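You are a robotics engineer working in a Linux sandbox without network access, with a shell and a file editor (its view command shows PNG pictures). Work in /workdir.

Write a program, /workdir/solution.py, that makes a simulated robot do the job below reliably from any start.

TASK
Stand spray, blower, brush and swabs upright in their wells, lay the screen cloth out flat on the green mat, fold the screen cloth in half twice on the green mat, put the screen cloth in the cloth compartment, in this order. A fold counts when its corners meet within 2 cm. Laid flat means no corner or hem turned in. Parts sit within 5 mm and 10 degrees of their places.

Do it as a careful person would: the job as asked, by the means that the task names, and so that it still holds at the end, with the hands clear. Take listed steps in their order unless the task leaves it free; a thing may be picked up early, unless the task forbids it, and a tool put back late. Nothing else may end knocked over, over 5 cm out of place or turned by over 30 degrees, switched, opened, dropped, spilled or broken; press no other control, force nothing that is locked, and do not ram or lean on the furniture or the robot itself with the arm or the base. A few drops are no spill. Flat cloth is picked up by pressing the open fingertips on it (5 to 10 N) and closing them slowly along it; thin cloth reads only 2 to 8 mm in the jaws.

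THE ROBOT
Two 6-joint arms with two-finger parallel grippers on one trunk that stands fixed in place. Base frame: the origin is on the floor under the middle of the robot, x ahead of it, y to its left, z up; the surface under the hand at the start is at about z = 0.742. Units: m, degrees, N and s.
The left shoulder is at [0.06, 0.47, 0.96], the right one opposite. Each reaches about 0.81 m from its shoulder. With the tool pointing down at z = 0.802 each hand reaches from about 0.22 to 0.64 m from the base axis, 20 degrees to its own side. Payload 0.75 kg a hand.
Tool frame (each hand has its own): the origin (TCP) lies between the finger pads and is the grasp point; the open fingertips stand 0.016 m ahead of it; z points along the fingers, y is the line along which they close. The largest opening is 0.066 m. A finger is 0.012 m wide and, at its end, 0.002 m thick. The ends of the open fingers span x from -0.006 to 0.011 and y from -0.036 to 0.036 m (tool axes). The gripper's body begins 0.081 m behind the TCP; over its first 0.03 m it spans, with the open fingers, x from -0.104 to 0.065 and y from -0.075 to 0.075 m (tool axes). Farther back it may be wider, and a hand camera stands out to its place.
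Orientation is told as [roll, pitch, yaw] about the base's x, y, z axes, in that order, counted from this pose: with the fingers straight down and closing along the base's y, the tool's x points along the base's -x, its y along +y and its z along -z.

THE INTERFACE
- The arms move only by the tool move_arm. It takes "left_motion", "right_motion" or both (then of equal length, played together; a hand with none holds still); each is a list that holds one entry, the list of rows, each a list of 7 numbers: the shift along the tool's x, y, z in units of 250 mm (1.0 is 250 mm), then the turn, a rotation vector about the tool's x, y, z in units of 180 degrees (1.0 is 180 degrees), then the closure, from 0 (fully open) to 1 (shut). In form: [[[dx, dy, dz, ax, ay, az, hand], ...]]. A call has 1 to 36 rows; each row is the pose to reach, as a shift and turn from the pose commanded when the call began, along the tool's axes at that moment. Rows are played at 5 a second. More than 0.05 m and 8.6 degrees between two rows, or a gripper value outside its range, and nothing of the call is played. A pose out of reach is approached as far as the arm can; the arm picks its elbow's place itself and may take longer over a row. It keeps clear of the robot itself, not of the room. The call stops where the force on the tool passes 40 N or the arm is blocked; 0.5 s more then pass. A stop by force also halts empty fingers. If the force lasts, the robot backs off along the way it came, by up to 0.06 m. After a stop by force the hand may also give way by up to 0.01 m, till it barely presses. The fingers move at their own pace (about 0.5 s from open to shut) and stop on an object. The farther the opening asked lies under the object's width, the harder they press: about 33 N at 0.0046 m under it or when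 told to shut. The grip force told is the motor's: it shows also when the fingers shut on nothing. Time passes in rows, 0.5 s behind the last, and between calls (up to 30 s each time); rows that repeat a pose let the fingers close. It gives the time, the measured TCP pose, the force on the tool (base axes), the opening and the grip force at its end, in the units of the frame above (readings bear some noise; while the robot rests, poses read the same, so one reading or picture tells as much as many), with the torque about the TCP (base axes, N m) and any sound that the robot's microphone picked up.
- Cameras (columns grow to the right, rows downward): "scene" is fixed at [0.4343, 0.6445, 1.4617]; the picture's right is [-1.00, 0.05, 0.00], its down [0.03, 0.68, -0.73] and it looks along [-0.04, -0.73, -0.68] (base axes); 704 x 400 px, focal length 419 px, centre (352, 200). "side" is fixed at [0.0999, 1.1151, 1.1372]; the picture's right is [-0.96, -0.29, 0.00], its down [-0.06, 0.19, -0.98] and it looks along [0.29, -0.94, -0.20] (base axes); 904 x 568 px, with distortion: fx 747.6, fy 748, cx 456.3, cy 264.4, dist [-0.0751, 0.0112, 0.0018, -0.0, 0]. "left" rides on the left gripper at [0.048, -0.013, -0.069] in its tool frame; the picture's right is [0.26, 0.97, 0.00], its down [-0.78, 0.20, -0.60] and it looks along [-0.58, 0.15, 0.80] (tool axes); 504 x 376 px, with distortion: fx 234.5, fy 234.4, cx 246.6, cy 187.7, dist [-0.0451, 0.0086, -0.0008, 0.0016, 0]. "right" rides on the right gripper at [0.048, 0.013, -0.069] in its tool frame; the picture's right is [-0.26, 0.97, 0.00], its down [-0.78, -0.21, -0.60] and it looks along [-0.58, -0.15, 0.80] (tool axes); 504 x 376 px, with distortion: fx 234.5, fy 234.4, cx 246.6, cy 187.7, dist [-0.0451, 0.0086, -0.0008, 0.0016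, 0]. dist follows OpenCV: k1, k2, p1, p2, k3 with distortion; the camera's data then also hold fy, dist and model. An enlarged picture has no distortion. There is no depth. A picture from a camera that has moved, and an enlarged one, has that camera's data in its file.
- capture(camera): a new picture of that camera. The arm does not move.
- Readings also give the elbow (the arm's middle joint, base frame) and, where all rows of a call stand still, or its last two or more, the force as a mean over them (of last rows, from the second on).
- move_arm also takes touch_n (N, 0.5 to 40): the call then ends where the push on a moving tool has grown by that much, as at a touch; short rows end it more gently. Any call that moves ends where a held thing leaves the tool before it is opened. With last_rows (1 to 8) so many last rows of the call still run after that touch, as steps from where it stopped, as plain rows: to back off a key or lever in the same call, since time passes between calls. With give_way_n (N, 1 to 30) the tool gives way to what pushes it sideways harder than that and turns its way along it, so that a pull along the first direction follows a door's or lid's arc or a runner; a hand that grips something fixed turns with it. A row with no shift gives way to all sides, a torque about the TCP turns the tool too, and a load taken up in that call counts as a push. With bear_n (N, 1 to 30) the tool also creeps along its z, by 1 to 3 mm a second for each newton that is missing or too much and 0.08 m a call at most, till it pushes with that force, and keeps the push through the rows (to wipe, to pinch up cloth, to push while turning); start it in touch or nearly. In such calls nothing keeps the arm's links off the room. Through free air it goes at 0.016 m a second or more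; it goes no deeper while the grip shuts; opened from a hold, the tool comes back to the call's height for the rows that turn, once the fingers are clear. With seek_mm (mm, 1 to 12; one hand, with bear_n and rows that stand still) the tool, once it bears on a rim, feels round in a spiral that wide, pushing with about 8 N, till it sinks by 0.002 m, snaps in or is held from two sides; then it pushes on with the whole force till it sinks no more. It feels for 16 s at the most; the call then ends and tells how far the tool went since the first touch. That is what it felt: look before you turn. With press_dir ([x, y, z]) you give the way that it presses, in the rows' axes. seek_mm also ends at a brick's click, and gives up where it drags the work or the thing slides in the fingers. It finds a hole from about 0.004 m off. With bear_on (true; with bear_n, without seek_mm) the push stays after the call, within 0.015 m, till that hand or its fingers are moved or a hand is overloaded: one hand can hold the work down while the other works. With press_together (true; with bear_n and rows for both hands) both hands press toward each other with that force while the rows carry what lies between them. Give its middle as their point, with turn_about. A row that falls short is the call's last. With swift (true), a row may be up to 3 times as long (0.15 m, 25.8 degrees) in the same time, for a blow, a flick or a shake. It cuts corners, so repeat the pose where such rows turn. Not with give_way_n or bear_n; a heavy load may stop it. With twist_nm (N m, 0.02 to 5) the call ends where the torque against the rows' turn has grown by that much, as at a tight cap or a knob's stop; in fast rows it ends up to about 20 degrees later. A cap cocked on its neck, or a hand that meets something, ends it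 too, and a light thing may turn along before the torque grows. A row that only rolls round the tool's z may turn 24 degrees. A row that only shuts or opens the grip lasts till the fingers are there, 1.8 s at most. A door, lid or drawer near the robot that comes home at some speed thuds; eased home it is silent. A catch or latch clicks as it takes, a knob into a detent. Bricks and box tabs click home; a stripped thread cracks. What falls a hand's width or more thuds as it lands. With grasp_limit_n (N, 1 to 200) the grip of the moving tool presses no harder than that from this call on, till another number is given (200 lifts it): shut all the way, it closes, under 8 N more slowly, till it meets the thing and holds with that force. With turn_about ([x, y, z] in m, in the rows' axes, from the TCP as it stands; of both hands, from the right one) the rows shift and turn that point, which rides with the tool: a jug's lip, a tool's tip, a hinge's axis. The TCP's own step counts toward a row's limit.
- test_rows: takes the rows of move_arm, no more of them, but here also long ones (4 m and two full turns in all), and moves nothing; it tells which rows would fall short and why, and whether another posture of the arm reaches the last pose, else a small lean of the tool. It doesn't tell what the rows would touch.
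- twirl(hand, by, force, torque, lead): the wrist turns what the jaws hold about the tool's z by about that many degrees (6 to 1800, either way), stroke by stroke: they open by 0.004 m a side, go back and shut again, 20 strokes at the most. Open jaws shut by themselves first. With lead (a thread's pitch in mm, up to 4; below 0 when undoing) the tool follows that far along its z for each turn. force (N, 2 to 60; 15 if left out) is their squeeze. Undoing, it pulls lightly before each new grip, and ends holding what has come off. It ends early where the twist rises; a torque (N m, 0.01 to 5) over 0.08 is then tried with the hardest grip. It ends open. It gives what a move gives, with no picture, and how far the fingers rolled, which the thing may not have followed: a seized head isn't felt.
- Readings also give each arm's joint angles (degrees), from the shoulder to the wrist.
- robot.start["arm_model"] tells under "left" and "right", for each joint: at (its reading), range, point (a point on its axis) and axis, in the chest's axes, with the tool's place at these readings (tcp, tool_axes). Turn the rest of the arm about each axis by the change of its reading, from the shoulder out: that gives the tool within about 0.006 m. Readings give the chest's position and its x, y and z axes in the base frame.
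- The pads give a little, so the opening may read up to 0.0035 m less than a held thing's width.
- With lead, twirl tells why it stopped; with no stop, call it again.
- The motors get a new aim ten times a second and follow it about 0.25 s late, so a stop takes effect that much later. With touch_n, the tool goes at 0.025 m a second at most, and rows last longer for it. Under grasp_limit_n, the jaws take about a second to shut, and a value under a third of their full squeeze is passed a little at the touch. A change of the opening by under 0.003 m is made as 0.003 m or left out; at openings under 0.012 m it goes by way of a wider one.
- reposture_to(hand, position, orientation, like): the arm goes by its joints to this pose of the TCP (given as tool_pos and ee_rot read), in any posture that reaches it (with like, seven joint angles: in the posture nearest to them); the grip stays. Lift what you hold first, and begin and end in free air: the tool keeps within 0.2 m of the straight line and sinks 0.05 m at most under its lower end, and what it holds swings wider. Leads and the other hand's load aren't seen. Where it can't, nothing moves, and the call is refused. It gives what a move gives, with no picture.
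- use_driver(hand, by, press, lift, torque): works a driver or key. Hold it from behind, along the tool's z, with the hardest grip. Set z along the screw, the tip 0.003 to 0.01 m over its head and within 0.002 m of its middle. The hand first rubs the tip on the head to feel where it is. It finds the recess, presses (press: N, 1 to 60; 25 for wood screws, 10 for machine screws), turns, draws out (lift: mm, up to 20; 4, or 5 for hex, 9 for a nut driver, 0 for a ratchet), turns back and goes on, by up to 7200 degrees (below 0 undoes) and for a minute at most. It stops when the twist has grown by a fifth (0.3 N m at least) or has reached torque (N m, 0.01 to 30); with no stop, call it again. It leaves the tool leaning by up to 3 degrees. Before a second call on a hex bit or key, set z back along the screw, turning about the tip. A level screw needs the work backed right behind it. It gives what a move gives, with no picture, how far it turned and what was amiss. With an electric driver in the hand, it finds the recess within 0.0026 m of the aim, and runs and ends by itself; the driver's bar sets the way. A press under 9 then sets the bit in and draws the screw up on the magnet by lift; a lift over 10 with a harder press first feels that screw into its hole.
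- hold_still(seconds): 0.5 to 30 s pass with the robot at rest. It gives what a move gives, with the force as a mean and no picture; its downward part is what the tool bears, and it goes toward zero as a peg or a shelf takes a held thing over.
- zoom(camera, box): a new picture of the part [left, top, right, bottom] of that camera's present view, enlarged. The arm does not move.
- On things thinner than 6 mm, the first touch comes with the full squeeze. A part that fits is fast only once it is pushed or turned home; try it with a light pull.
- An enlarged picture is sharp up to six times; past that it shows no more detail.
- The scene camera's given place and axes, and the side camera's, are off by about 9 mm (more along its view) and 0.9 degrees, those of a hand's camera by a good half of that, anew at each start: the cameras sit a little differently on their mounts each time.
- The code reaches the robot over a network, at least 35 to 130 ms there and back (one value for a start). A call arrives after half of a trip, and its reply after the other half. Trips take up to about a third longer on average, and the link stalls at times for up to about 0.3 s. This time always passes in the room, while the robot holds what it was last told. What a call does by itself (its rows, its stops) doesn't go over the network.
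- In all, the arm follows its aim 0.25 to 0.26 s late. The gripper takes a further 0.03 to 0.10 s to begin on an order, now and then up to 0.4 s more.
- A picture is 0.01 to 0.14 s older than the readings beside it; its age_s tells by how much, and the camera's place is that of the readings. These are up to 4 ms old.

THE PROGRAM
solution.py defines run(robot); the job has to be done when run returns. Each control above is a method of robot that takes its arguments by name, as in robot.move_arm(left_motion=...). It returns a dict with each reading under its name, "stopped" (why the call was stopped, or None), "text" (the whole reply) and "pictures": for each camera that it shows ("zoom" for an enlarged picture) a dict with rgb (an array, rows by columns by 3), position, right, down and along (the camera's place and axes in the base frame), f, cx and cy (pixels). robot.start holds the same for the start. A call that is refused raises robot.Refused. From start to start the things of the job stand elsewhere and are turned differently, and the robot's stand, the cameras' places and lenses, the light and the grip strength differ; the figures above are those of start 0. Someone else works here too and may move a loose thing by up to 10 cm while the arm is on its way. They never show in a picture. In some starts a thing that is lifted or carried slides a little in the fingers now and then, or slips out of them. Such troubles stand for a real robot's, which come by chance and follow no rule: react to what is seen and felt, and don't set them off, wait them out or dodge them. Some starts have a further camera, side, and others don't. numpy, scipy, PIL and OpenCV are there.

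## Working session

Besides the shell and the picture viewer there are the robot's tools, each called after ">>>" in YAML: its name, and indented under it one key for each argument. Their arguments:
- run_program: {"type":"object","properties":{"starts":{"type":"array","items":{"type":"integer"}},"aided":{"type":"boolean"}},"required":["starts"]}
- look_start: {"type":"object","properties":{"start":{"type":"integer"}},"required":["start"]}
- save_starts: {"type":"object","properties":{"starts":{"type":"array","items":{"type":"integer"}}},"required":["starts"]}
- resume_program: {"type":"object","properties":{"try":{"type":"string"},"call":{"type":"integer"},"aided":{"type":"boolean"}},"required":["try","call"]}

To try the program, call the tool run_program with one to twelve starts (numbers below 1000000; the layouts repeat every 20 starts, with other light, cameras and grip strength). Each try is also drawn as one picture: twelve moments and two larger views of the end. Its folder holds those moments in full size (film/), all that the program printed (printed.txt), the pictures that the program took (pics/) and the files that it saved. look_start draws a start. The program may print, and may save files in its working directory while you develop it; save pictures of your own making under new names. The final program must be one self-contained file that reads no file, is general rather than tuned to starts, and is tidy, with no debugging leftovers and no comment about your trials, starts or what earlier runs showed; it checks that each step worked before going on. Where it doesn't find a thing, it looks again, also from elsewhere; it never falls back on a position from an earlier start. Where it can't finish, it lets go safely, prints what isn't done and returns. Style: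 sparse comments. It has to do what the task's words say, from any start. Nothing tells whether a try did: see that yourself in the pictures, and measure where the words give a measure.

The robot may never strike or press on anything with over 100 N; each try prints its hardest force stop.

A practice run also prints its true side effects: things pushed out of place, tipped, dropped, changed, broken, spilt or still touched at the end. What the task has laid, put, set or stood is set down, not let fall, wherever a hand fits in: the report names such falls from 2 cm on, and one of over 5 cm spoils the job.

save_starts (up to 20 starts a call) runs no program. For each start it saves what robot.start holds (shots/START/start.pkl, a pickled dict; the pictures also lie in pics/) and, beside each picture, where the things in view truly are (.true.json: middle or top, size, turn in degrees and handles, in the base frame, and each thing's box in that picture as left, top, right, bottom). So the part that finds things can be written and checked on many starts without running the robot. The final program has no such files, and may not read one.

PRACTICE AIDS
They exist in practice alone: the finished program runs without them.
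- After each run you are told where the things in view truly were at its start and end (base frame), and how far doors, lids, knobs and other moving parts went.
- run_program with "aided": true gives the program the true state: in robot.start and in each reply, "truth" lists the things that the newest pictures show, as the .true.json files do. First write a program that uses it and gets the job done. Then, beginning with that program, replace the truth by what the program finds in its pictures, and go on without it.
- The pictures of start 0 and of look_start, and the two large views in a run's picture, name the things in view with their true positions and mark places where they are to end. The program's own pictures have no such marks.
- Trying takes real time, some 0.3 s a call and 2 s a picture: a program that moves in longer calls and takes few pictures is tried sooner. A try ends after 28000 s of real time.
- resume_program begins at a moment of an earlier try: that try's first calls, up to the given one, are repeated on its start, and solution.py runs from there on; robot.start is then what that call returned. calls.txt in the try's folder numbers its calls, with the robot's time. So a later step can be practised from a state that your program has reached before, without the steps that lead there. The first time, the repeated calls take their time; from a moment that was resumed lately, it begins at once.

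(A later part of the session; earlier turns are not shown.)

View /workdir/tmp/g.png

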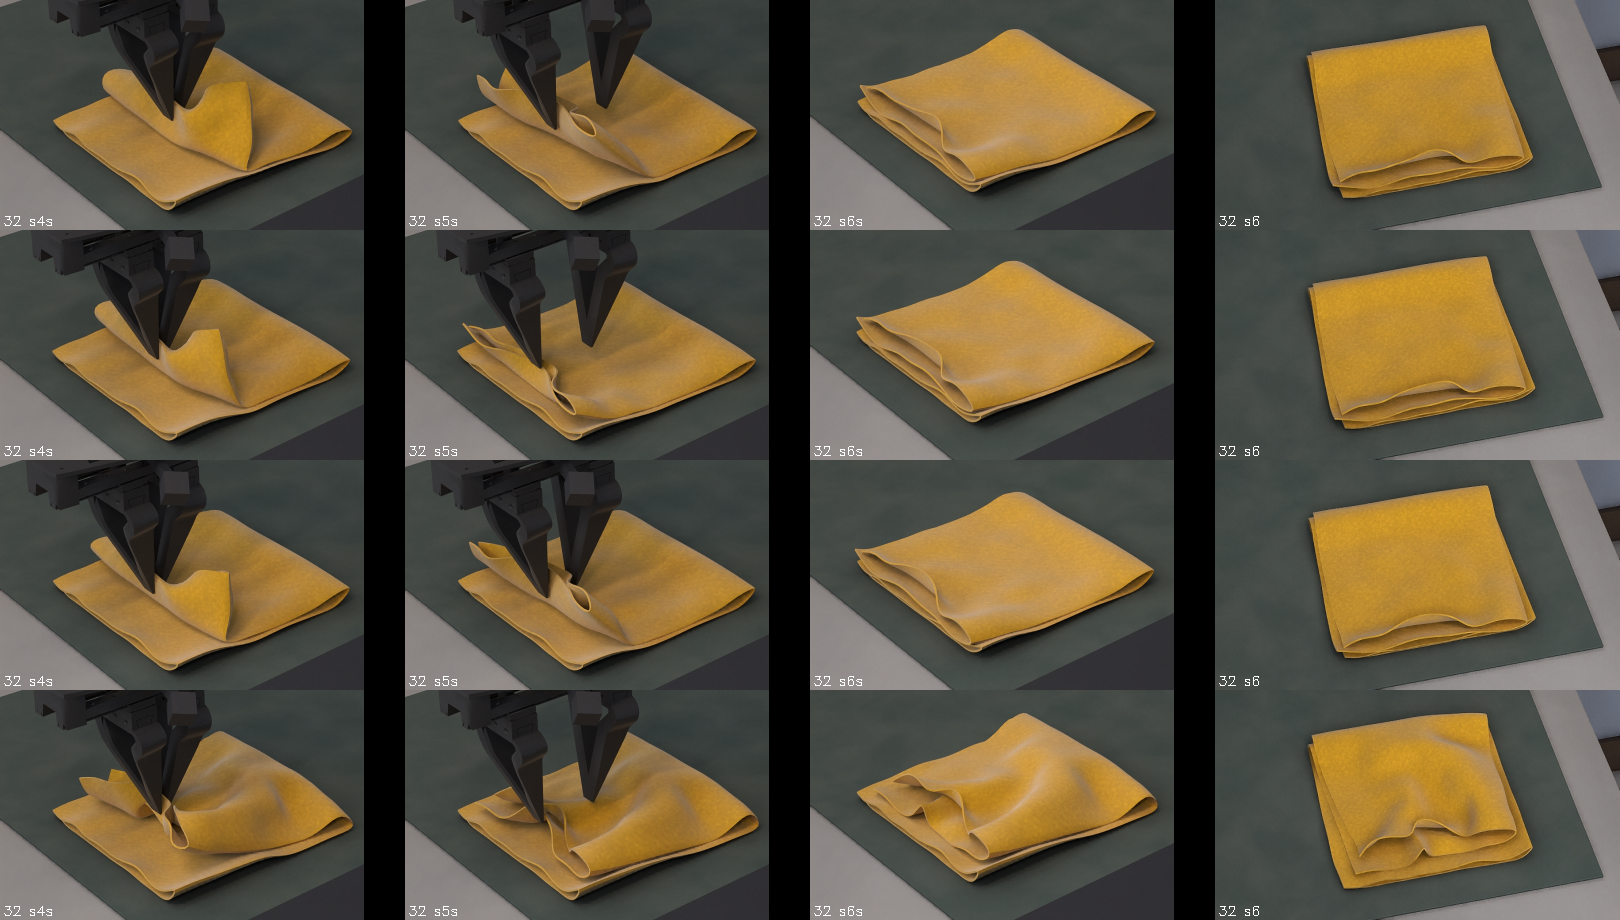

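```bash
cd /workdir
cat src/f_wells.py
```

```text
# ---------------------------------------------------------------- putting the items into their wells

TRAVEL_Z = 0.92
HOVER = 0.09
GRIP_FORCE = 20
TABLE_END = -0.505
WELL_DEPTH = CASE_Z - FLOOR_Z
# How far aside each try at a well aims; every third also feels round for it.
TRIES = [(0, 0), (0, 0), (0, 0), (0, 0.002), (0, -0.002), (0, 0), (0.002, 0), (-0.002, 0), (0, 0)]
LOOKOUTS = [(0.56, 0.24), (0.42, 0.28), (0.46, -0.08), (0.44, -0.42), (0.66, 0.05), (0.66, -0.3)]


def hand_boxes(opening):
    """Low and high corners, in tool axes, of boxes around the body, the camera and the fingers."""
    boxes = [((-0.104, -0.075, -0.3), (0.065, 0.075, -0.081)), ((0.028, -0.04, -0.09), (0.07, 0.04, -0.05))]
    for back in np.arange(0.006, 0.1, 0.012):
        half = opening / 2 + 0.003 + 0.42 * back
        boxes.append(((-0.006 - 0.1 * back, -half, TIP - back - 0.006), (0.009 + 0.1 * back, half, TIP - back + 0.006)))
    return np.moveaxis(np.array(boxes), 1, 0)


def room(poses, opening, points):
    """The least distance that the hand keeps from these points, and its body and camera from the table."""
    low, high = hand_boxes(opening)
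    least = 0.05
    for position, axes in poses:
        local = ((points[norm(points - position) < 0.24] - position) @ axes)[:, None]
        lowest = position[2] + np.minimum(low[:2] * axes[2], high[:2] * axes[2]).sum(1).min()
        least = min(least, lowest - MAT_Z, np.maximum(low - local, local - high).max(2).min(initial=1))
    return least


def backed(pose, distance):
    return pose[0] - distance * pose[1][:, 2], pose[1]


def way_in(pose):
    """From travelling height to a pose, the last stretch along the fingers."""
    hover = backed(pose, HOVER)
    return [raised(hover, max(0.0, TRAVEL_Z - hover[0][2])), hover, backed(pose, HOVER / 2), pose]


def heap_in(views):
    """Points that are yellow in every view that shows them."""
    points = np.moveaxis(np.mgrid[0.22:0.7:0.012, -0.3:0.5:0.012, 0.75:0.83:0.012], 0, -1).reshape(-1, 3)
    shown = np.array([view.shows(points) for view in views])
    yellow = np.array([sample(yellowness(view), view.project(points), 0) > 0.5 for view in views])
    return points[(yellow | ~shown).all(0) & (yellow & shown).any(0)] - 0.012 * UP


def fixtures(mat):
    """Points on the wall, the tester box and its leaning sign, which stand fixed around the mat."""
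    wall = np.mgrid[-0.36:0.44:0.02, TABLE_END:TABLE_END:1j, 0.75:1.2:0.02].reshape(3, -1).T
    tester = np.mgrid[0.127:0.235:12j, 0.545:0.8:30j, 0.77:0.81:5j].reshape(3, -1).T
    sign = np.linspace((0.235, 0, 0.77), (0.395, 0, 1.0), 20)[:, None] + np.outer(np.arange(0.44, 0.8, 0.015), (0, 1, 0))
    return np.r_[wall, tester, sign.reshape(-1, 3)] + at(mat.centre, 0)


class Packer:
    """Brings each item to where the right hand can take it from above, and stands it in its well."""

    def __init__(self, rig, mat):
        self.rig, self.mat, self.items = rig, mat, kit()
        self.case, self.heap, self.held, self.fixed = None, np.zeros((0, 3)), None, fixtures(mat)

    def loose(self):
        return [item for item in self.items if not item.packed]

    def obstacles(self, item):
        corners = self.case.corners(CASE_Z)
        return np.concatenate([self.heap, self.fixed, *np.linspace(corners, np.roll(corners, 1, 0), 20)] + [
            other.surface(other.foot, other.axis, 0.01) for other in self.items if other is not item and other.foot is not None])

    def go_look(self, side, spot, distance):
        rig, other = self.rig, HANDS[side == "left"]
        spot = spot[0], max(spot[1], self.mat.centre[1] + TABLE_END + 0.12)
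        rig.lift(*HANDS, height=TRAVEL_Z)
        rig.move(speed=0.22, closures={side: 0.0} if self.held is None else None,
                 **{side: rig.vantage(side, at(spot, TABLE_Z), distance), other: rig.parked(other)})
        return rig.look(side)

    def find_case(self):
        for dx, dy in ((0, 0), (0.08, 0.06), (-0.02, -0.1)):
            spot = self.mat.point([0.0, -0.335]) if self.case is None else self.case.point([0.04, 0])
            view, items = self.go_look("right", spot + [dx, dy], 0.3), self.loose()
            packed = [item for item in self.items if item.packed]
            case, rating = Case.rough(view, items).fit(view, items, (0.005, 0.005, 0.002, 1.5), packed, outline=True)
            log("case", case.centre, case.yaw, case.z, rating)
            if rating > LIKELY:
                return self.set_case(case)
        raise GiveUp("the kit case was not found")

    def set_case(self, case):
        self.case = case
        for item in self.items:
            if item.packed:
                item.foot = case.well(item) - WELL_DEPTH * UP

    def survey(self, item):
        """Finds this item, and on the way the other loose ones and the heap of cloth."""
        spots = LOOKOUTS if item.foot is None else [item.foot[:2]] + LOOKOUTS
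        views, best = [], (0.0,)
        for spot in spots:
            views.append(self.go_look("left" if spot[1] > 0 else "right", spot, 0.42))
            pair = [views[-1], self.rig.look("scene")]
            if len(views) == 1 and (spot[1] > 0 or not len(self.heap)):
                self.heap = heap_in(pair)
            for other in self.loose():
                if other is item or other.foot is None or spot[1] > 0:
                    found = other.find(pair)
                    if other is item:
                        best = max(best, found, key=lambda place: place[0])
                    elif found[0] > (LIKELY if other.foot is None else SURE):
                        other.foot, other.axis = found[1:]
            if best[0] > SURE and (len(views) > 1 or all(other is item or other.foot is not None for other in self.loose())):
                break
        if best[0] < LIKELY:
            raise GiveUp(f"the {item.name} was not found")
        item.foot, item.axis = best[1:]

    def grips(self, item, side):
        """Poses in which this hand could take the item, each with its cost."""
        arm, centre = self.rig.arms[side], item.foot + item.grip * item.axis
        out = arm.outward(centre)
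        if item.axis[2] > 0.7:
            return [((centre, facing(out + swing, lean)), abs(swing) / 60 + abs(lean - 25) / 25)
                    for swing in range(-90, 91, 15) for lean in (0, 15, 20, 26, 33, 40, 48, 56, 64)]
        grips = []
        for lean, spin in itertools.product((32, 26, 20, 10, 0, -10, -20, -30), (180, 0)):
            axes = facing(bearing(-item.axis), lean, spin)
            short = max(0.0, TIP + (0.002 + 0.006 * abs(axes[2, 0]) - item.radius) / -axes[2, 2])
            grips.append((backed((centre, axes), short), abs(lean - 32) / 20 if lean >= 20 and spin else 4 + abs(lean) / 20))
        return grips

    def drops(self, item, side, grip):
        """Poses on the mat at which to let go: upright where the grip allows it, else lying in a handier way."""
        arm, right = self.rig.arms[side], self.rig.arms["right"]
        foot, axis = (item.foot - grip[0]) @ grip[1], item.axis @ grip[1]
        for local in itertools.product((-0.04, -0.08, -0.12, 0.0), (0.06, 0.02, 0.1, -0.04)):
            spot = self.mat.point(local)
            out = arm.outward(spot)
            if axis[2] < -0.3 and axis[0] < 0.1:
                if all(right.can(pose) for pose in way_in((at(spot, MAT_Z + item.grip), facing(90)))):
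                    for swing in (0, 25, -25):
                        axes = facing(out + swing, np.degrees(np.arctan2(-axis[0], -axis[2])))
                        yield at(spot, MAT_Z) - axes @ foot, axes
            else:
                for heading in (-30, -70, 10, 150, 110):
                    yield at(spot, grip[0][2] + MAT_Z - TABLE_Z), yawed(heading - bearing(-item.axis)) @ grip[1]

    def route(self, item, side, grip, drop, opening, obstacles):
        """The lowest way from grip to drop that clears everything, or None."""
        arm, body = self.rig.arms[side], (item.surface(item.foot, item.axis, 0.012) - grip[0]) @ grip[1]
        if not all(arm.can(pose) for pose in way_in(drop)) or room(way_in(drop), opening, obstacles) < 0.02:
            return None
        for height in (0.015, 0.04, 0.07, 0.1, 0.145):
            route = [raised(grip, height), raised(drop, height)]
            poses = route[:1] + arm.line(*route, 14)
            points = np.array([position + body @ axes.T for position, axes in poses])
            near = obstacles[obstacles[:, 2] > points[..., 2].min() - 0.015]
            if (points[..., 2].min() > MAT_Z + 0.008 and all(arm.can(pose) for pose in poses)
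                    and room(poses[1:], item.width, obstacles) > 0.012
                    and (not len(near) or cKDTree(near).query(points[1:].reshape(-1, 3))[0].min() > 0.016)):
                return route + [raised(drop, 0.012)]
        return None

    def plan(self, item):
        """The clearest way to bring the item onto the mat: its room, side, opening, grip and route; or None."""
        obstacles, choices = self.obstacles(item), []
        for side in HANDS:
            for grip, cost in self.grips(item, side):
                if all(self.rig.arms[side].can(pose) for pose in way_in(grip)):
                    for play in (0.02, 0.012):
                        opening = min(JAW, 2 * item.radius + play)
                        clear = room(way_in(grip), opening, obstacles)
                        choices.append((cost + 2 * (play < 0.02) + 400 * max(0.0, 0.016 - clear), clear, side, opening, grip))
        for _, clear, side, opening, grip in sorted(choices, key=lambda choice: choice[0])[:60]:
            for drop in self.drops(item, side, grip):
                route = self.route(item, side, grip, drop, opening, obstacles)
                if route:
                    return clear, side, opening, grip, route
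        return None

    def take(self, item, side, grip, opening):
        """Looks at the item once more from close by and grips it. Gives how far it was from where it was thought."""
        rig, arm, other = self.rig, self.rig.arms[side], HANDS[side == "left"]
        rig.lift(*HANDS, height=TRAVEL_Z)
        if norm(rig.arms[other].goal[0] - grip[0]) < 0.35:
            rig.park(other)
        if rig.move(speed=0.22, closures={side: 0.0}, **{side: way_in(grip)[:2]}):
            raise Lost
        view = rig.look(side)
        rating, foot, axis = item.on_table(item.foot, item.axis, [view], 0.006)
        note("hover", rig, item=item, place=(foot, axis), view=view, rating=rating)
        if rating < LIKELY + (0.05 if norm(foot - item.foot) > 0.004 else -0.05) or norm(foot - item.foot) > 0.02:
            raise Lost
        turn = yawed(bearing(axis) - bearing(item.axis)) if axis[2] < 0.7 else np.eye(3)
        grip, shift = (foot + turn @ (grip[0] - item.foot), turn @ grip[1]), foot - item.foot
        item.foot, item.axis = foot, axis
        if rig.move(speed=0.07, closures={side: 1 - opening / JAW}, **{side: [backed(grip, HOVER - 0.01), grip]}):
            self.fixed = np.r_[self.fixed, tip_of(arm.pose) + np.outer((-0.5, 0.5), opening * grip[1][:, 1])]
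            rig.move(**{side: backed(arm.goal, 0.04)})
            raise Lost
        rig.settle(side)
        rig.jaws({side: 0.0}, grasp_limit_n=GRIP_FORCE)
        position, axes = arm.pose
        self.held = ((foot - position) @ axes, axis @ axes)
        log("gripped", item.name, side, arm.gap, rig.reply[side + "_finger_force"], self.held)
        self.check_grip(item, side)
        return shift

    def check_grip(self, item, side):
        """Keeps track of where the held item is, and of whether it still is held."""
        position, axes = self.rig.arms[side].pose
        item.foot, item.axis = position + axes @ self.held[0], axes @ self.held[1]
        if not 0.4 * item.width < self.rig.arms[side].gap < 2 * item.radius + 0.004:
            raise Lost

    def carry(self, item, side, route, speed=0.14):
        stopped = self.rig.move(speed=speed, **{side: route})
        self.check_grip(item, side)
        if stopped:
            raise Lost

    def see_in_hand(self, item, side):
        view = self.rig.look(side)
        position, axes = view.tool
        self.check_grip(item, side)
        freedom = np.r_[shifts([item.axis, np.cross(item.axis, axes[:, 1]), axes[:, 1]], (0.005, 0.0025, 0.001)),
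                        turns([axes[:, 1], np.cross(item.axis, axes[:, 1])], (3, 0.7))]
        for width in (1, 3):
            rating, foot, axis = item.fit(item.foot, item.axis, [view], freedom * width, 0.06)
            note("held", self.rig, item=item, place=(foot, axis), view=view, rating=rating)
            if rating > LIKELY + 0.05:
                item.foot, item.axis, self.held = foot, axis, ((foot - position) @ axes, axis @ axes)
                return view
        raise Lost

    def standing(self, foot, axes):
        """The pose, turned about like this, at which the held item stands upright on this spot."""
        axes = upright_to(axes @ self.held[1]).T @ axes
        return foot - axes @ self.held[0], axes

    def let_go(self, item, side, play=0.016):
        rig, arm = self.rig, self.rig.arms[side]
        rig.jaws({side: min(JAW, 2 * item.radius + play)}, rows=4, grasp_limit_n=200)
        self.held = None
        rig.move(speed=0.12, **{side: way_in(arm.goal)[1::-1]})

    def bring(self, item, side, opening, grip, route):
        rig = self.rig
        shift = self.take(item, side, grip, opening)
        self.carry(item, side, [(route[0][0] + shift, route[0][1])] + route[1:])
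        self.see_in_hand(item, side)
        drop = raised(route[-1], -0.012)
        if item.axis[2] > 0.7:
            drop = self.standing(at(item.foot, MAT_Z), drop[1])
        self.carry(item, side, [raised(drop, 0.012), raised(drop, 0.004)], 0.06)
        rig.settle(side)
        rig.press(side, 3, rows=6)
        self.check_grip(item, side)
        note("stood", rig, item=item)
        self.let_go(item, side)

    def aim(self, item):
        """With the item in hand beside its well, gives where the well is."""
        others = [other for other in self.items if other.packed] + [item]
        for _ in range(3):
            axes = facing(90 + self.case.yaw)
            beside = at(self.case.point(item.well + [-0.045, 0.012]), self.case.z + 0.016)
            self.carry(item, "right", self.standing(beside, axes))
            view = self.see_in_hand(item, "right")
            case, rating = self.case.fit(view, self.loose(), (0.003, 0.003, 0.001, 0.5), others)
            close, match = case.fit(view, [item], (0.001, 0.001, 0.0001, 0.01), others)
            note("well", self.rig, item=item, case=close, view=view, rating=(rating, match))
            if min(rating, match) > LIKELY and item.foot[2] > case.z + 0.004:
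                self.set_case(case)
                return close.well(item)
            if min(rating, match) <= LIKELY:
                self.find_case()
                self.cross_case(item)
        raise Lost

    def cross_case(self, item):
        over = at(self.case.point([0.0, item.well[1] + 0.012]), self.case.z + 0.018)
        self.carry(item, "right", [self.standing(at(item.foot, max(item.foot[2], over[2])), self.rig.arms["right"].goal[1]),
                                   self.standing(over, facing(90 + self.case.yaw))])

    def push_in(self, item, well, **options):
        """Presses the item down and gives how deep it then is in the well."""
        self.rig.press("right", 4, rows=8, **options)
        self.check_grip(item, "right")
        note("in", self.rig, item=item, well=well)
        return well[2] - item.foot[2]

    def insert(self, item):
        rig, arm = self.rig, self.rig.arms["right"]
        self.carry(item, "right", raised(arm.goal, 0.02), 0.08)
        self.see_in_hand(item, "right")
        self.cross_case(item)
        for attempt, aside in enumerate(TRIES):
            well, axes = self.aim(item) + at(aside, 0), facing(90 + self.case.yaw)
            self.carry(item, "right", self.standing(well + 0.017 * UP, axes), 0.08)
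            rig.home_in("right", [self.standing(well + height * UP, axes) for height in (0.013, 0.01, 0.007, 0.004, -0.005)])
            depth = self.push_in(item, well)
            if depth < 0.004 and attempt % 3 == 2:
                depth = self.push_in(item, well, seek_mm=4)
            if 0.004 < depth < WELL_DEPTH - 0.005:
                depth = self.push_in(item, well)
            if depth > 0.008:
                return self.let_go(item, "right", 0.012)
            self.carry(item, "right", raised(arm.goal, depth + 0.016), 0.06)
        self.cross_case(item)
        rig.press("right", 3, rows=12)
        raise Lost

    def seated(self, item):
        """Whether the item is seen to stand in its well."""
        home = self.case.well(item) - WELL_DEPTH * UP
        view = self.rig.look("right")
        rating, item.foot, item.axis = item.fit(home, UP, [view], np.r_[shifts(np.eye(3), (0.0015, 0.0015, 0.005)),
                                                                      turns(np.eye(3)[:2], (2, 2))], 0.06)
        note("seated", self.rig, item=item, place=(item.foot, item.axis), view=view, rating=rating, well=home)
        if rating < LIKELY - 0.1:
            raise Lost
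        return self.in_well(item)

    def in_well(self, item):
        return abs(item.foot + WELL_DEPTH * UP - self.case.well(item)).max() < 0.008 and item.axis[2] > np.cos(np.radians(8))

    def step(self, item):
        """One move that brings the item nearer to its well."""
        grip = (item.foot + item.grip * item.axis, facing(90 + self.case.yaw))
        opening = min(JAW, 2 * item.radius + 0.016)
        if (item.axis[2] > 0.96 and all(self.rig.arms["right"].can(pose) for pose in way_in(grip))
                and room(way_in(grip), opening, self.obstacles(item)) > 0.004):
            self.take(item, "right", grip, opening)
            self.insert(item)
            item.packed = self.seated(item)
            return
        plan = self.plan(item)
        if plan is None:
            raise Lost
        log("plan", item.name, plan[:3], plan[3][0], lean_of(plan[3]), [p[0] for p in plan[4]])
        self.bring(item, *plan[1:])

    def pack(self, item):
        known = False
        for _ in range(12):
            if not known:
                self.survey(item)
                if self.in_well(item):
                    item.packed = True
                    return
            try:
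                self.step(item)
                known = True
            except Lost:
                log("LOST", item.name, traceback.format_exc().split("\n")[-6:-2])
                known = False
                for side, arm in self.rig.arms.items():
                    if arm.closure > 0.9:
                        self.let_go(item, side)
            if item.packed:
                return
        raise GiveUp(f"the {item.name} could not be stood in its well")
```

```bash
cd /workdir; cat src/d_items.py; tail -5 runs/056*/calls.txt | cut -c1-200
```

```text
# ---------------------------------------------------------------- seeing the items and the case

CASE_Z = 0.768
FLOOR_Z = 0.744
CASE_SIZE = (0.27, 0.204)
COMPARTMENT = (-0.034, 0.0)
# Ratings from which a match is likely and sure.
LIKELY, SURE = 0.45, 0.65


def cylindrical(radii, angles, heights):
    return np.stack(np.broadcast_arrays(radii * np.cos(angles), radii * np.sin(angles), heights), -1)


def upright_to(axis):
    """The smallest rotation that takes the vertical to this axis."""
    across = np.cross(UP, axis)
    return rotation(unit(across) * np.arctan2(norm(across), axis[2]))


def shifts(ways, spreads):
    return np.c_[np.reshape(ways, (-1, 3)) * np.reshape(spreads, (-1, 1)), np.zeros((np.size(ways) // 3, 3))]


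def turns(axes, degrees):
    return np.roll(shifts(axes, np.radians(degrees)), 3, 1)


def snap(view, pixels, normals, reach):
    """Moves pixels along their normals to the clearest edge in reach, and tells which found one."""
    step = max(reach / 12, 0.4)
    offsets = np.arange(-14, 15) * step
    lines = pixels[:, None] + offsets[:, None] * normals[:, None]
    profile = np.stack([sample(channel, lines) for channel in view.logs(round(max(0.7, step / 2), 1))], -1)
    change = np.nan_to_num(norm(profile[:, 4:] - profile[:, :-4]))
    weighted = change * np.exp(-(offsets[2:-2] / reach) ** 2)
    best = 1 + weighted[:, 1:-1].argmax(1)
    before, peak, after = (change[np.arange(len(best)), best + k] for k in (-1, 0, 1))
    between = np.clip((before - after) / np.minimum(2 * (before + after - 2 * peak), -1e-6), -1, 1)
    return (pixels + (offsets[best + 2] + step * between)[:, None] * normals,
            (peak > 0.09) & (peak >= np.maximum(before, after)))


def climb(rate, count):
    """The best of ever closer tries around zero; rate takes the tries and the blur that suits their spread."""
    best, random = np.zeros(count), np.random.default_rng(0)
    for spread, blur in ((1.0, 0.003), (0.4, 0.0015), (0.15, 0.0008)):
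        tries = np.r_[[best], best + spread * random.normal(size=(300, count))]
        best = tries[(rate(tries, blur) - 0.01 * (tries ** 2).sum(1)).argmax()]
    return best


def settle_on_edges(x, views, model, placed):
    """Refines x so that the model's edges, given as points and picture normals, lie on those seen."""
    def misses(x):
        return np.concatenate([((view.project(placed(x, local)) - pixels) * normals).sum(1) / slack
                               for view, local, pixels, normals, slack in matches] + [x])

    for reach in (0.003, 0.002, 0.0012):
        matches = []
        for view in views:
            local, normals = model(x, view)
            span = reach * view.scale(placed(x, np.zeros((1, 3)))[0])
            pixels, found = snap(view, view.project(placed(x, local)), normals, max(span, 2.5))
            matches.append((view, local[found], pixels[found], normals[found], max(span / 2.5, 0.8)))
        x = least_squares(misses, x, loss="cauchy", max_nfev=12).x
    return x


class Item:
    """A turned part. Its outline gives height and radius in mm; the marked rings of it show as edges."""

    def __init__(self, name, outline, marked, coloured, colour, grip, well):
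        self.name, self.marked, self.coloured, self.colour = name, marked, coloured, np.array(colour)
        self.heights, self.radii = np.array(outline, float).T / 1000
        self.height, self.radius, self.grip = self.heights[-1], self.radii.max(), grip
        self.width = 2 * self.radius_at(grip - 0.008)
        self.well, self.well_radius = np.array(well[:2]), well[2]
        self.middle = (self.heights[min(coloured)] + self.heights[max(coloured) + 1]) / 2
        self.foot, self.axis, self.packed = None, UP, False

    def radius_at(self, heights):
        return np.interp(heights, self.heights, self.radii, left=-1, right=-1)

    def surface(self, foot, axis, step=0.007):
        heights, angles = np.meshgrid(np.arange(0.001, self.height, step), np.arange(0, 2 * np.pi, step / self.radius))
        return foot + cylindrical(self.radius_at(heights), angles, heights).reshape(-1, 3) @ upright_to(axis).T

    def hides(self, local, eye):
        """Whether the item is in the way between the eye and these points, both in its own frame."""
        path = local[:, None] + unit(eye - local)[:, None] * np.linspace(0.001, 0.16, 60)[:, None]
        return (norm(path[..., :2]) < self.radius_at(path[..., 2]) - 0.0004).any(1)

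    def edges(self, foot, axis, view):
        """The visible points of its outline and rings, in its own frame, and their normals in the picture."""
        frame = upright_to(axis)
        eye = (view.position - foot) @ frame
        heights = np.arange(0.002, self.height - 0.001, 0.003)
        radii = self.radius_at(heights)
        slopes = (self.radius_at(heights + 0.0005) - radii) / 0.0005
        cosine = (radii + slopes * (eye[2] - heights)) / max(norm(eye[:2]), 1e-4)
        heights, radii, slopes, cosine = (a[abs(cosine) < 0.97] for a in (heights, radii, slopes, cosine))
        sides = np.radians(bearing(eye)) + np.outer((1, -1), np.arccos(cosine))
        pairs = [(cylindrical(radii, angles, heights), cylindrical(radii + 0.001 * slopes, angles, heights + 0.001))
                 for angles in sides]
        for k in self.marked:
            angles = np.arange(0, 2 * np.pi, 0.003 / self.radii[k])
            rises = np.diff(self.radii)[k - 1:k + 1] / np.diff(self.heights)[k - 1:k + 1]
            if len(rises) == 2 and rises[0] > rises[1] > -1 and {k - 1, k} <= set(self.coloured):
                fronts = (norm(eye[:2]) * np.cos(angles - np.radians(bearing(eye)))[:, None]
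                          > self.radii[k] + rises * (eye[2] - self.heights[k]))
                angles = angles[fronts[:, 0] != fronts[:, 1]]
            pairs.append([cylindrical(self.radii[k], angles + turn, self.heights[k]) for turn in (0, 0.05)])
        local, beside = (np.concatenate(part) for part in zip(*pairs))
        points = foot + local @ frame.T
        normals = left_of(unit(view.project(foot + beside @ frame.T) - view.project(points)))
        seen = view.shows(points) & ~self.hides(local, eye)
        return local[seen], normals[seen]

    def skin(self, foot, axis, view):
        """Visible points on and beside it, in its own frame, and which of them should have its colour."""
        frame = upright_to(axis)
        local, eye = self.surface(np.zeros(3), UP, 0.005), (view.position - foot) @ frame
        local = local[(unit(local[:, :2]) * unit(eye[:2] - local[:, :2])).sum(1) > 0.35]
        local = local[~self.hides(local, eye)]
        beside = cylindrical(self.radius + 0.008, np.radians(bearing(eye) + np.array([[-100], [100]])),
                             np.linspace(0, self.height, 16)).reshape(-1, 3)
        coloured = np.r_[np.isin(np.searchsorted(self.heights, local[:, 2]) - 1, self.coloured), [False] * len(beside)]
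        local = np.r_[local, beside]
        seen = view.shows(foot + local @ frame.T)
        return local[seen], coloured[seen]

    def mask(self, view):
        if self.name not in view.cache:
            _, red, blue = view.colours(0.7)
            way = unit(self.colour)
            along, across = red * way[0] + blue * way[1], red * way[1] - blue * way[0]
            view.cache[self.name] = np.float32((along > 0.42 * norm(self.colour)) & (abs(across) < 0.08 + 0.3 * along))
        return view.cache[self.name]

    def ratings(self, feet, axes, views, blur):
        """How well the colours and the edges seen suit it at these places, which lie close together; up to 1."""
        frames = np.array([upright_to(axis).T for axis in axes])
        sums, counts = np.zeros((3, len(feet))), np.array([8, 8, 15])
        for view in views:
            size = round(max(0.8, blur * view.scale(feet[0])), 1)
            local, coloured = self.skin(feet[0], axes[0], view)
            hits = sample(cv2.GaussianBlur(self.mask(view), (0, 0), size), view.project(feet[:, None] + local @ frames), 0)
            local, normals = self.edges(feet[0], axes[0], view)
            pixels = view.project(feet[:, None] + local @ frames)
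            step = norm(np.stack([np.nan_to_num(sample(c, pixels + size * normals) - sample(c, pixels - size * normals))
                                  for c in view.logs(size)], -1))
            sums += [hits[:, coloured].sum(1), hits[:, ~coloured].sum(1), (step / (step + 0.2)).sum(1)]
            counts += [coloured.sum(), (~coloured).sum(), len(local)]
        colour, stray, edges = sums / counts[:, None]
        return (colour - stray + 2 * edges) / 2.2

    def fit(self, foot, axis, views, freedom, trust=0.0):
        """Its rating, foot and axis as seen. Freedom has rows of (shift, turn) that it may well be off by."""
        def moved(x):
            change = x @ freedom
            along = Rotation.from_rotvec(change[..., 3:]).apply(axis)
            return foot + change[..., :3] + self.grip * (axis - along), along

        def placed(x, local):
            start, along = moved(x)
            return start + local @ upright_to(along).T

        starts = np.zeros(len(freedom)), climb(lambda tries, blur: self.ratings(*moved(tries), views, blur), len(freedom))
        ends = np.array([settle_on_edges(x, views, lambda x, view: self.edges(*moved(x), view), placed) for x in starts])
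        ratings = np.array([self.ratings(*moved(x[None]), views, 0.0008)[0] for x in ends])
        best = np.argmax(ratings - 0.01 * (ends ** 2).sum(1) + [trust, 0])
        return ratings[best], *moved(ends[best])

    def on_table(self, foot, axis, views, spread=0.009):
        freedom = [shifts(np.eye(3), (spread, spread, 0.003))]
        if axis[2] < 0.9:
            freedom.append(turns([UP, np.cross(UP, axis)], (10, 2)))
        return self.fit(foot, axis, views, np.vstack(freedom))

    def find(self, views):
        """The best rating, foot and axis among the places, standing or else lying, where its colour shows."""
        patches = [(view, np.argwhere(part).mean(0)[::-1]) for view in views
                   for part in blobs(morph(self.mask(view), cv2.MORPH_OPEN, 3), 12)[:6]]
        found = [(0.0, None, UP)]
        for axes, height, count in (([UP], self.middle, 2), ([at(towards(a), 0) for a in range(0, 360, 24)], self.radius, 4)):
            middles = [view.on_plane(pixel, TABLE_Z + height) for view, pixel in patches]
            places = [(middle - self.middle * axis, axis) for middle in middles for axis in axes
                      if 0.22 < middle[0] < 0.85 and -0.75 < middle[1] < 0.6]
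            places.sort(key=lambda place: -self.ratings(place[0][None], place[1][None], views, 0.003)[0])
            found += [self.on_table(*place, views) for place in places[:count]]
            if any(place[0] > SURE for place in found):
                break
        log("find", self.name, [(round(float(f[0]), 2), f[1], f[2]) for f in found[1:]])
        return max(found, key=lambda place: place[0])


def kit():
    return [
        Item("spray", [(0, 15.5), (1.5, 17), (20, 17), (70, 17), (77, 17), (86, 9.4), (98, 9.4), (98.1, 8), (117, 8),
                       (118, 7)], (1, 2, 3, 4, 8), (2,), (-0.66, 0.42), 0.066, (0.1013, 0.0748, 0.0178)),
        Item("blower", [(0, 14), (6, 19.5), (20, 23), (50, 23), (68, 18), (78, 9), (82, 8), (82.1, 6.6), (125, 2)],
             (1, 2, 3, 4, 7, 8), range(7), (1.1, -0.1), 0.050, (0.1013, 0.0179, 0.0238)),
        Item("brush", [(0, 9.5), (1, 10.5), (66, 10.5), (66.1, 9.7), (78, 9.7), (80, 8.2), (98, 11.4), (108, 9.2), (111, 3)],
             (1, 3, 4, 5, 7), (1,), (-0.24, 0.54), 0.056, (0.1013, -0.0342, 0.0113)),
        Item("swabs", [(0, 12), (1, 13), (29, 13.1), (54, 13.1), (73, 13), (73.5, 14), (85, 14), (88, 11)],
             (1, 2, 3, 5, 6), (1, 3), (-0.52, -0.46), 0.058, (0.1013, -0.0783, 0.0138)),
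    ]


class Case(Rectangle):
    """The top of the kit case."""

    def __init__(self, centre, yaw, z=CASE_Z):
        super().__init__(centre, yaw, CASE_SIZE)
        self.z = z

    @classmethod
    def rough(cls, view, items):
        """The place where the steps from dark to light best suit its outline and these items' wells."""
        grid = Raster((0.15, -0.85), (0.8, -0.1), 0.0025)
        light = gaussian_filter(grid.warp(view, view.colours()[0], CASE_Z), 1.3)
        slope = np.dstack(np.gradient(light)) * view.shows(np.dstack([grid.xy, np.full(grid.shape, CASE_Z)]))[..., None]
        slope = np.float32(slope / np.maximum(norm(slope), 0.06)[..., None])
        found = []
        for yaw in range(-44, 45, 2):
            case, template = cls((0, 0), yaw), np.zeros((141, 141, 2))
            local, ways = case.rims(items, True)
            np.add.at(template, tuple(np.round(case.point(local[:, :2]) / grid.step + 70).astype(int).T), ways[:, :2] @ case.axes)
            score = sum(cv2.filter2D(slope[..., k], -1, template[..., k], borderType=cv2.BORDER_CONSTANT) for k in (0, 1))
            found.append((score.max(), yaw, grid.xy[np.unravel_index(score.argmax(), grid.shape)]))
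        _, yaw, centre = max(found, key=lambda place: place[0])
        return cls(centre, yaw)

    def well(self, item):
        return at(self.point(item.well), self.z)

    def rims(self, items, outline):
        """Points on the rims of these items' wells, and on its outline, each with the way to the lighter side."""
        rims = []
        for item in items:
            ways = towards(np.arange(0, 360, 0.12 / item.well_radius)).T
            rims.append((item.well + item.well_radius * ways, ways))
        if outline:
            corners = Rectangle((0, 0), 0, self.size).corners()
            rims += [(np.linspace(a, b, 30)[1:-1], np.tile(left_of(unit(a - b)), (28, 1)))
                     for a, b in zip(corners, np.roll(corners, -1, 0))]
        return [np.pad(np.concatenate(part), ((0, 0), (0, 1))) for part in zip(*rims)]

    def fit(self, view, items, spreads, others=(), outline=False):
        """The case moved onto the rims seen, and its rating. Spreads are those of x, y, z and yaw."""
        def placed(x, local):
            change = (x * spreads)[..., None, :]
            cosine, sine = towards(self.yaw + change[..., 3])
            u, v = (local[:, :2] - pivot).T
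            turned = np.stack([cosine * u - sine * v, sine * u + cosine * v, 0 * sine * u], -1)
            return at(self.point(pivot), self.z) + change[..., :3] + turned

        def rate(tries, blur):
            light = view.colours(round(max(0.8, 0.6 * blur * view.scale(points.mean(0))), 1))[0]
            outer, inner = (sample(light, view.project(placed(tries, local + k * blur * ways))) for k in (1, -1))
            return np.clip(np.nan_to_num(outer - inner) / 0.35, -1, 1).sum(1) / (len(local) + 8)

        def model(x, view):
            along = view.project(placed(x, local + 0.001 * np.cross(UP, ways))) - view.project(placed(x, local))
            return local, left_of(unit(along))

        local, ways = self.rims(items, outline)
        pivot = local[:, :2].mean(0)
        points = placed(np.zeros(4), local)
        seen = view.shows(points)
        for item in others:
            frame = upright_to(item.axis)
            seen &= ~item.hides((points - item.foot) @ frame, (view.position - item.foot) @ frame)
        local, ways = local[seen], ways[seen]
        x = settle_on_edges(climb(rate, 4), [view], model, placed)
        middle = placed(x, np.zeros((1, 3)))[0]
        return Case(middle[:2], self.yaw + x[3] * spreads[3], middle[2]), rate(x[None], 0.001)[0]
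378 652.5 s move_arm
379 653.3 s reposture_to
380 657.5 s move_arm
381 657.6 s zoom
382 657.7 s zoom
```

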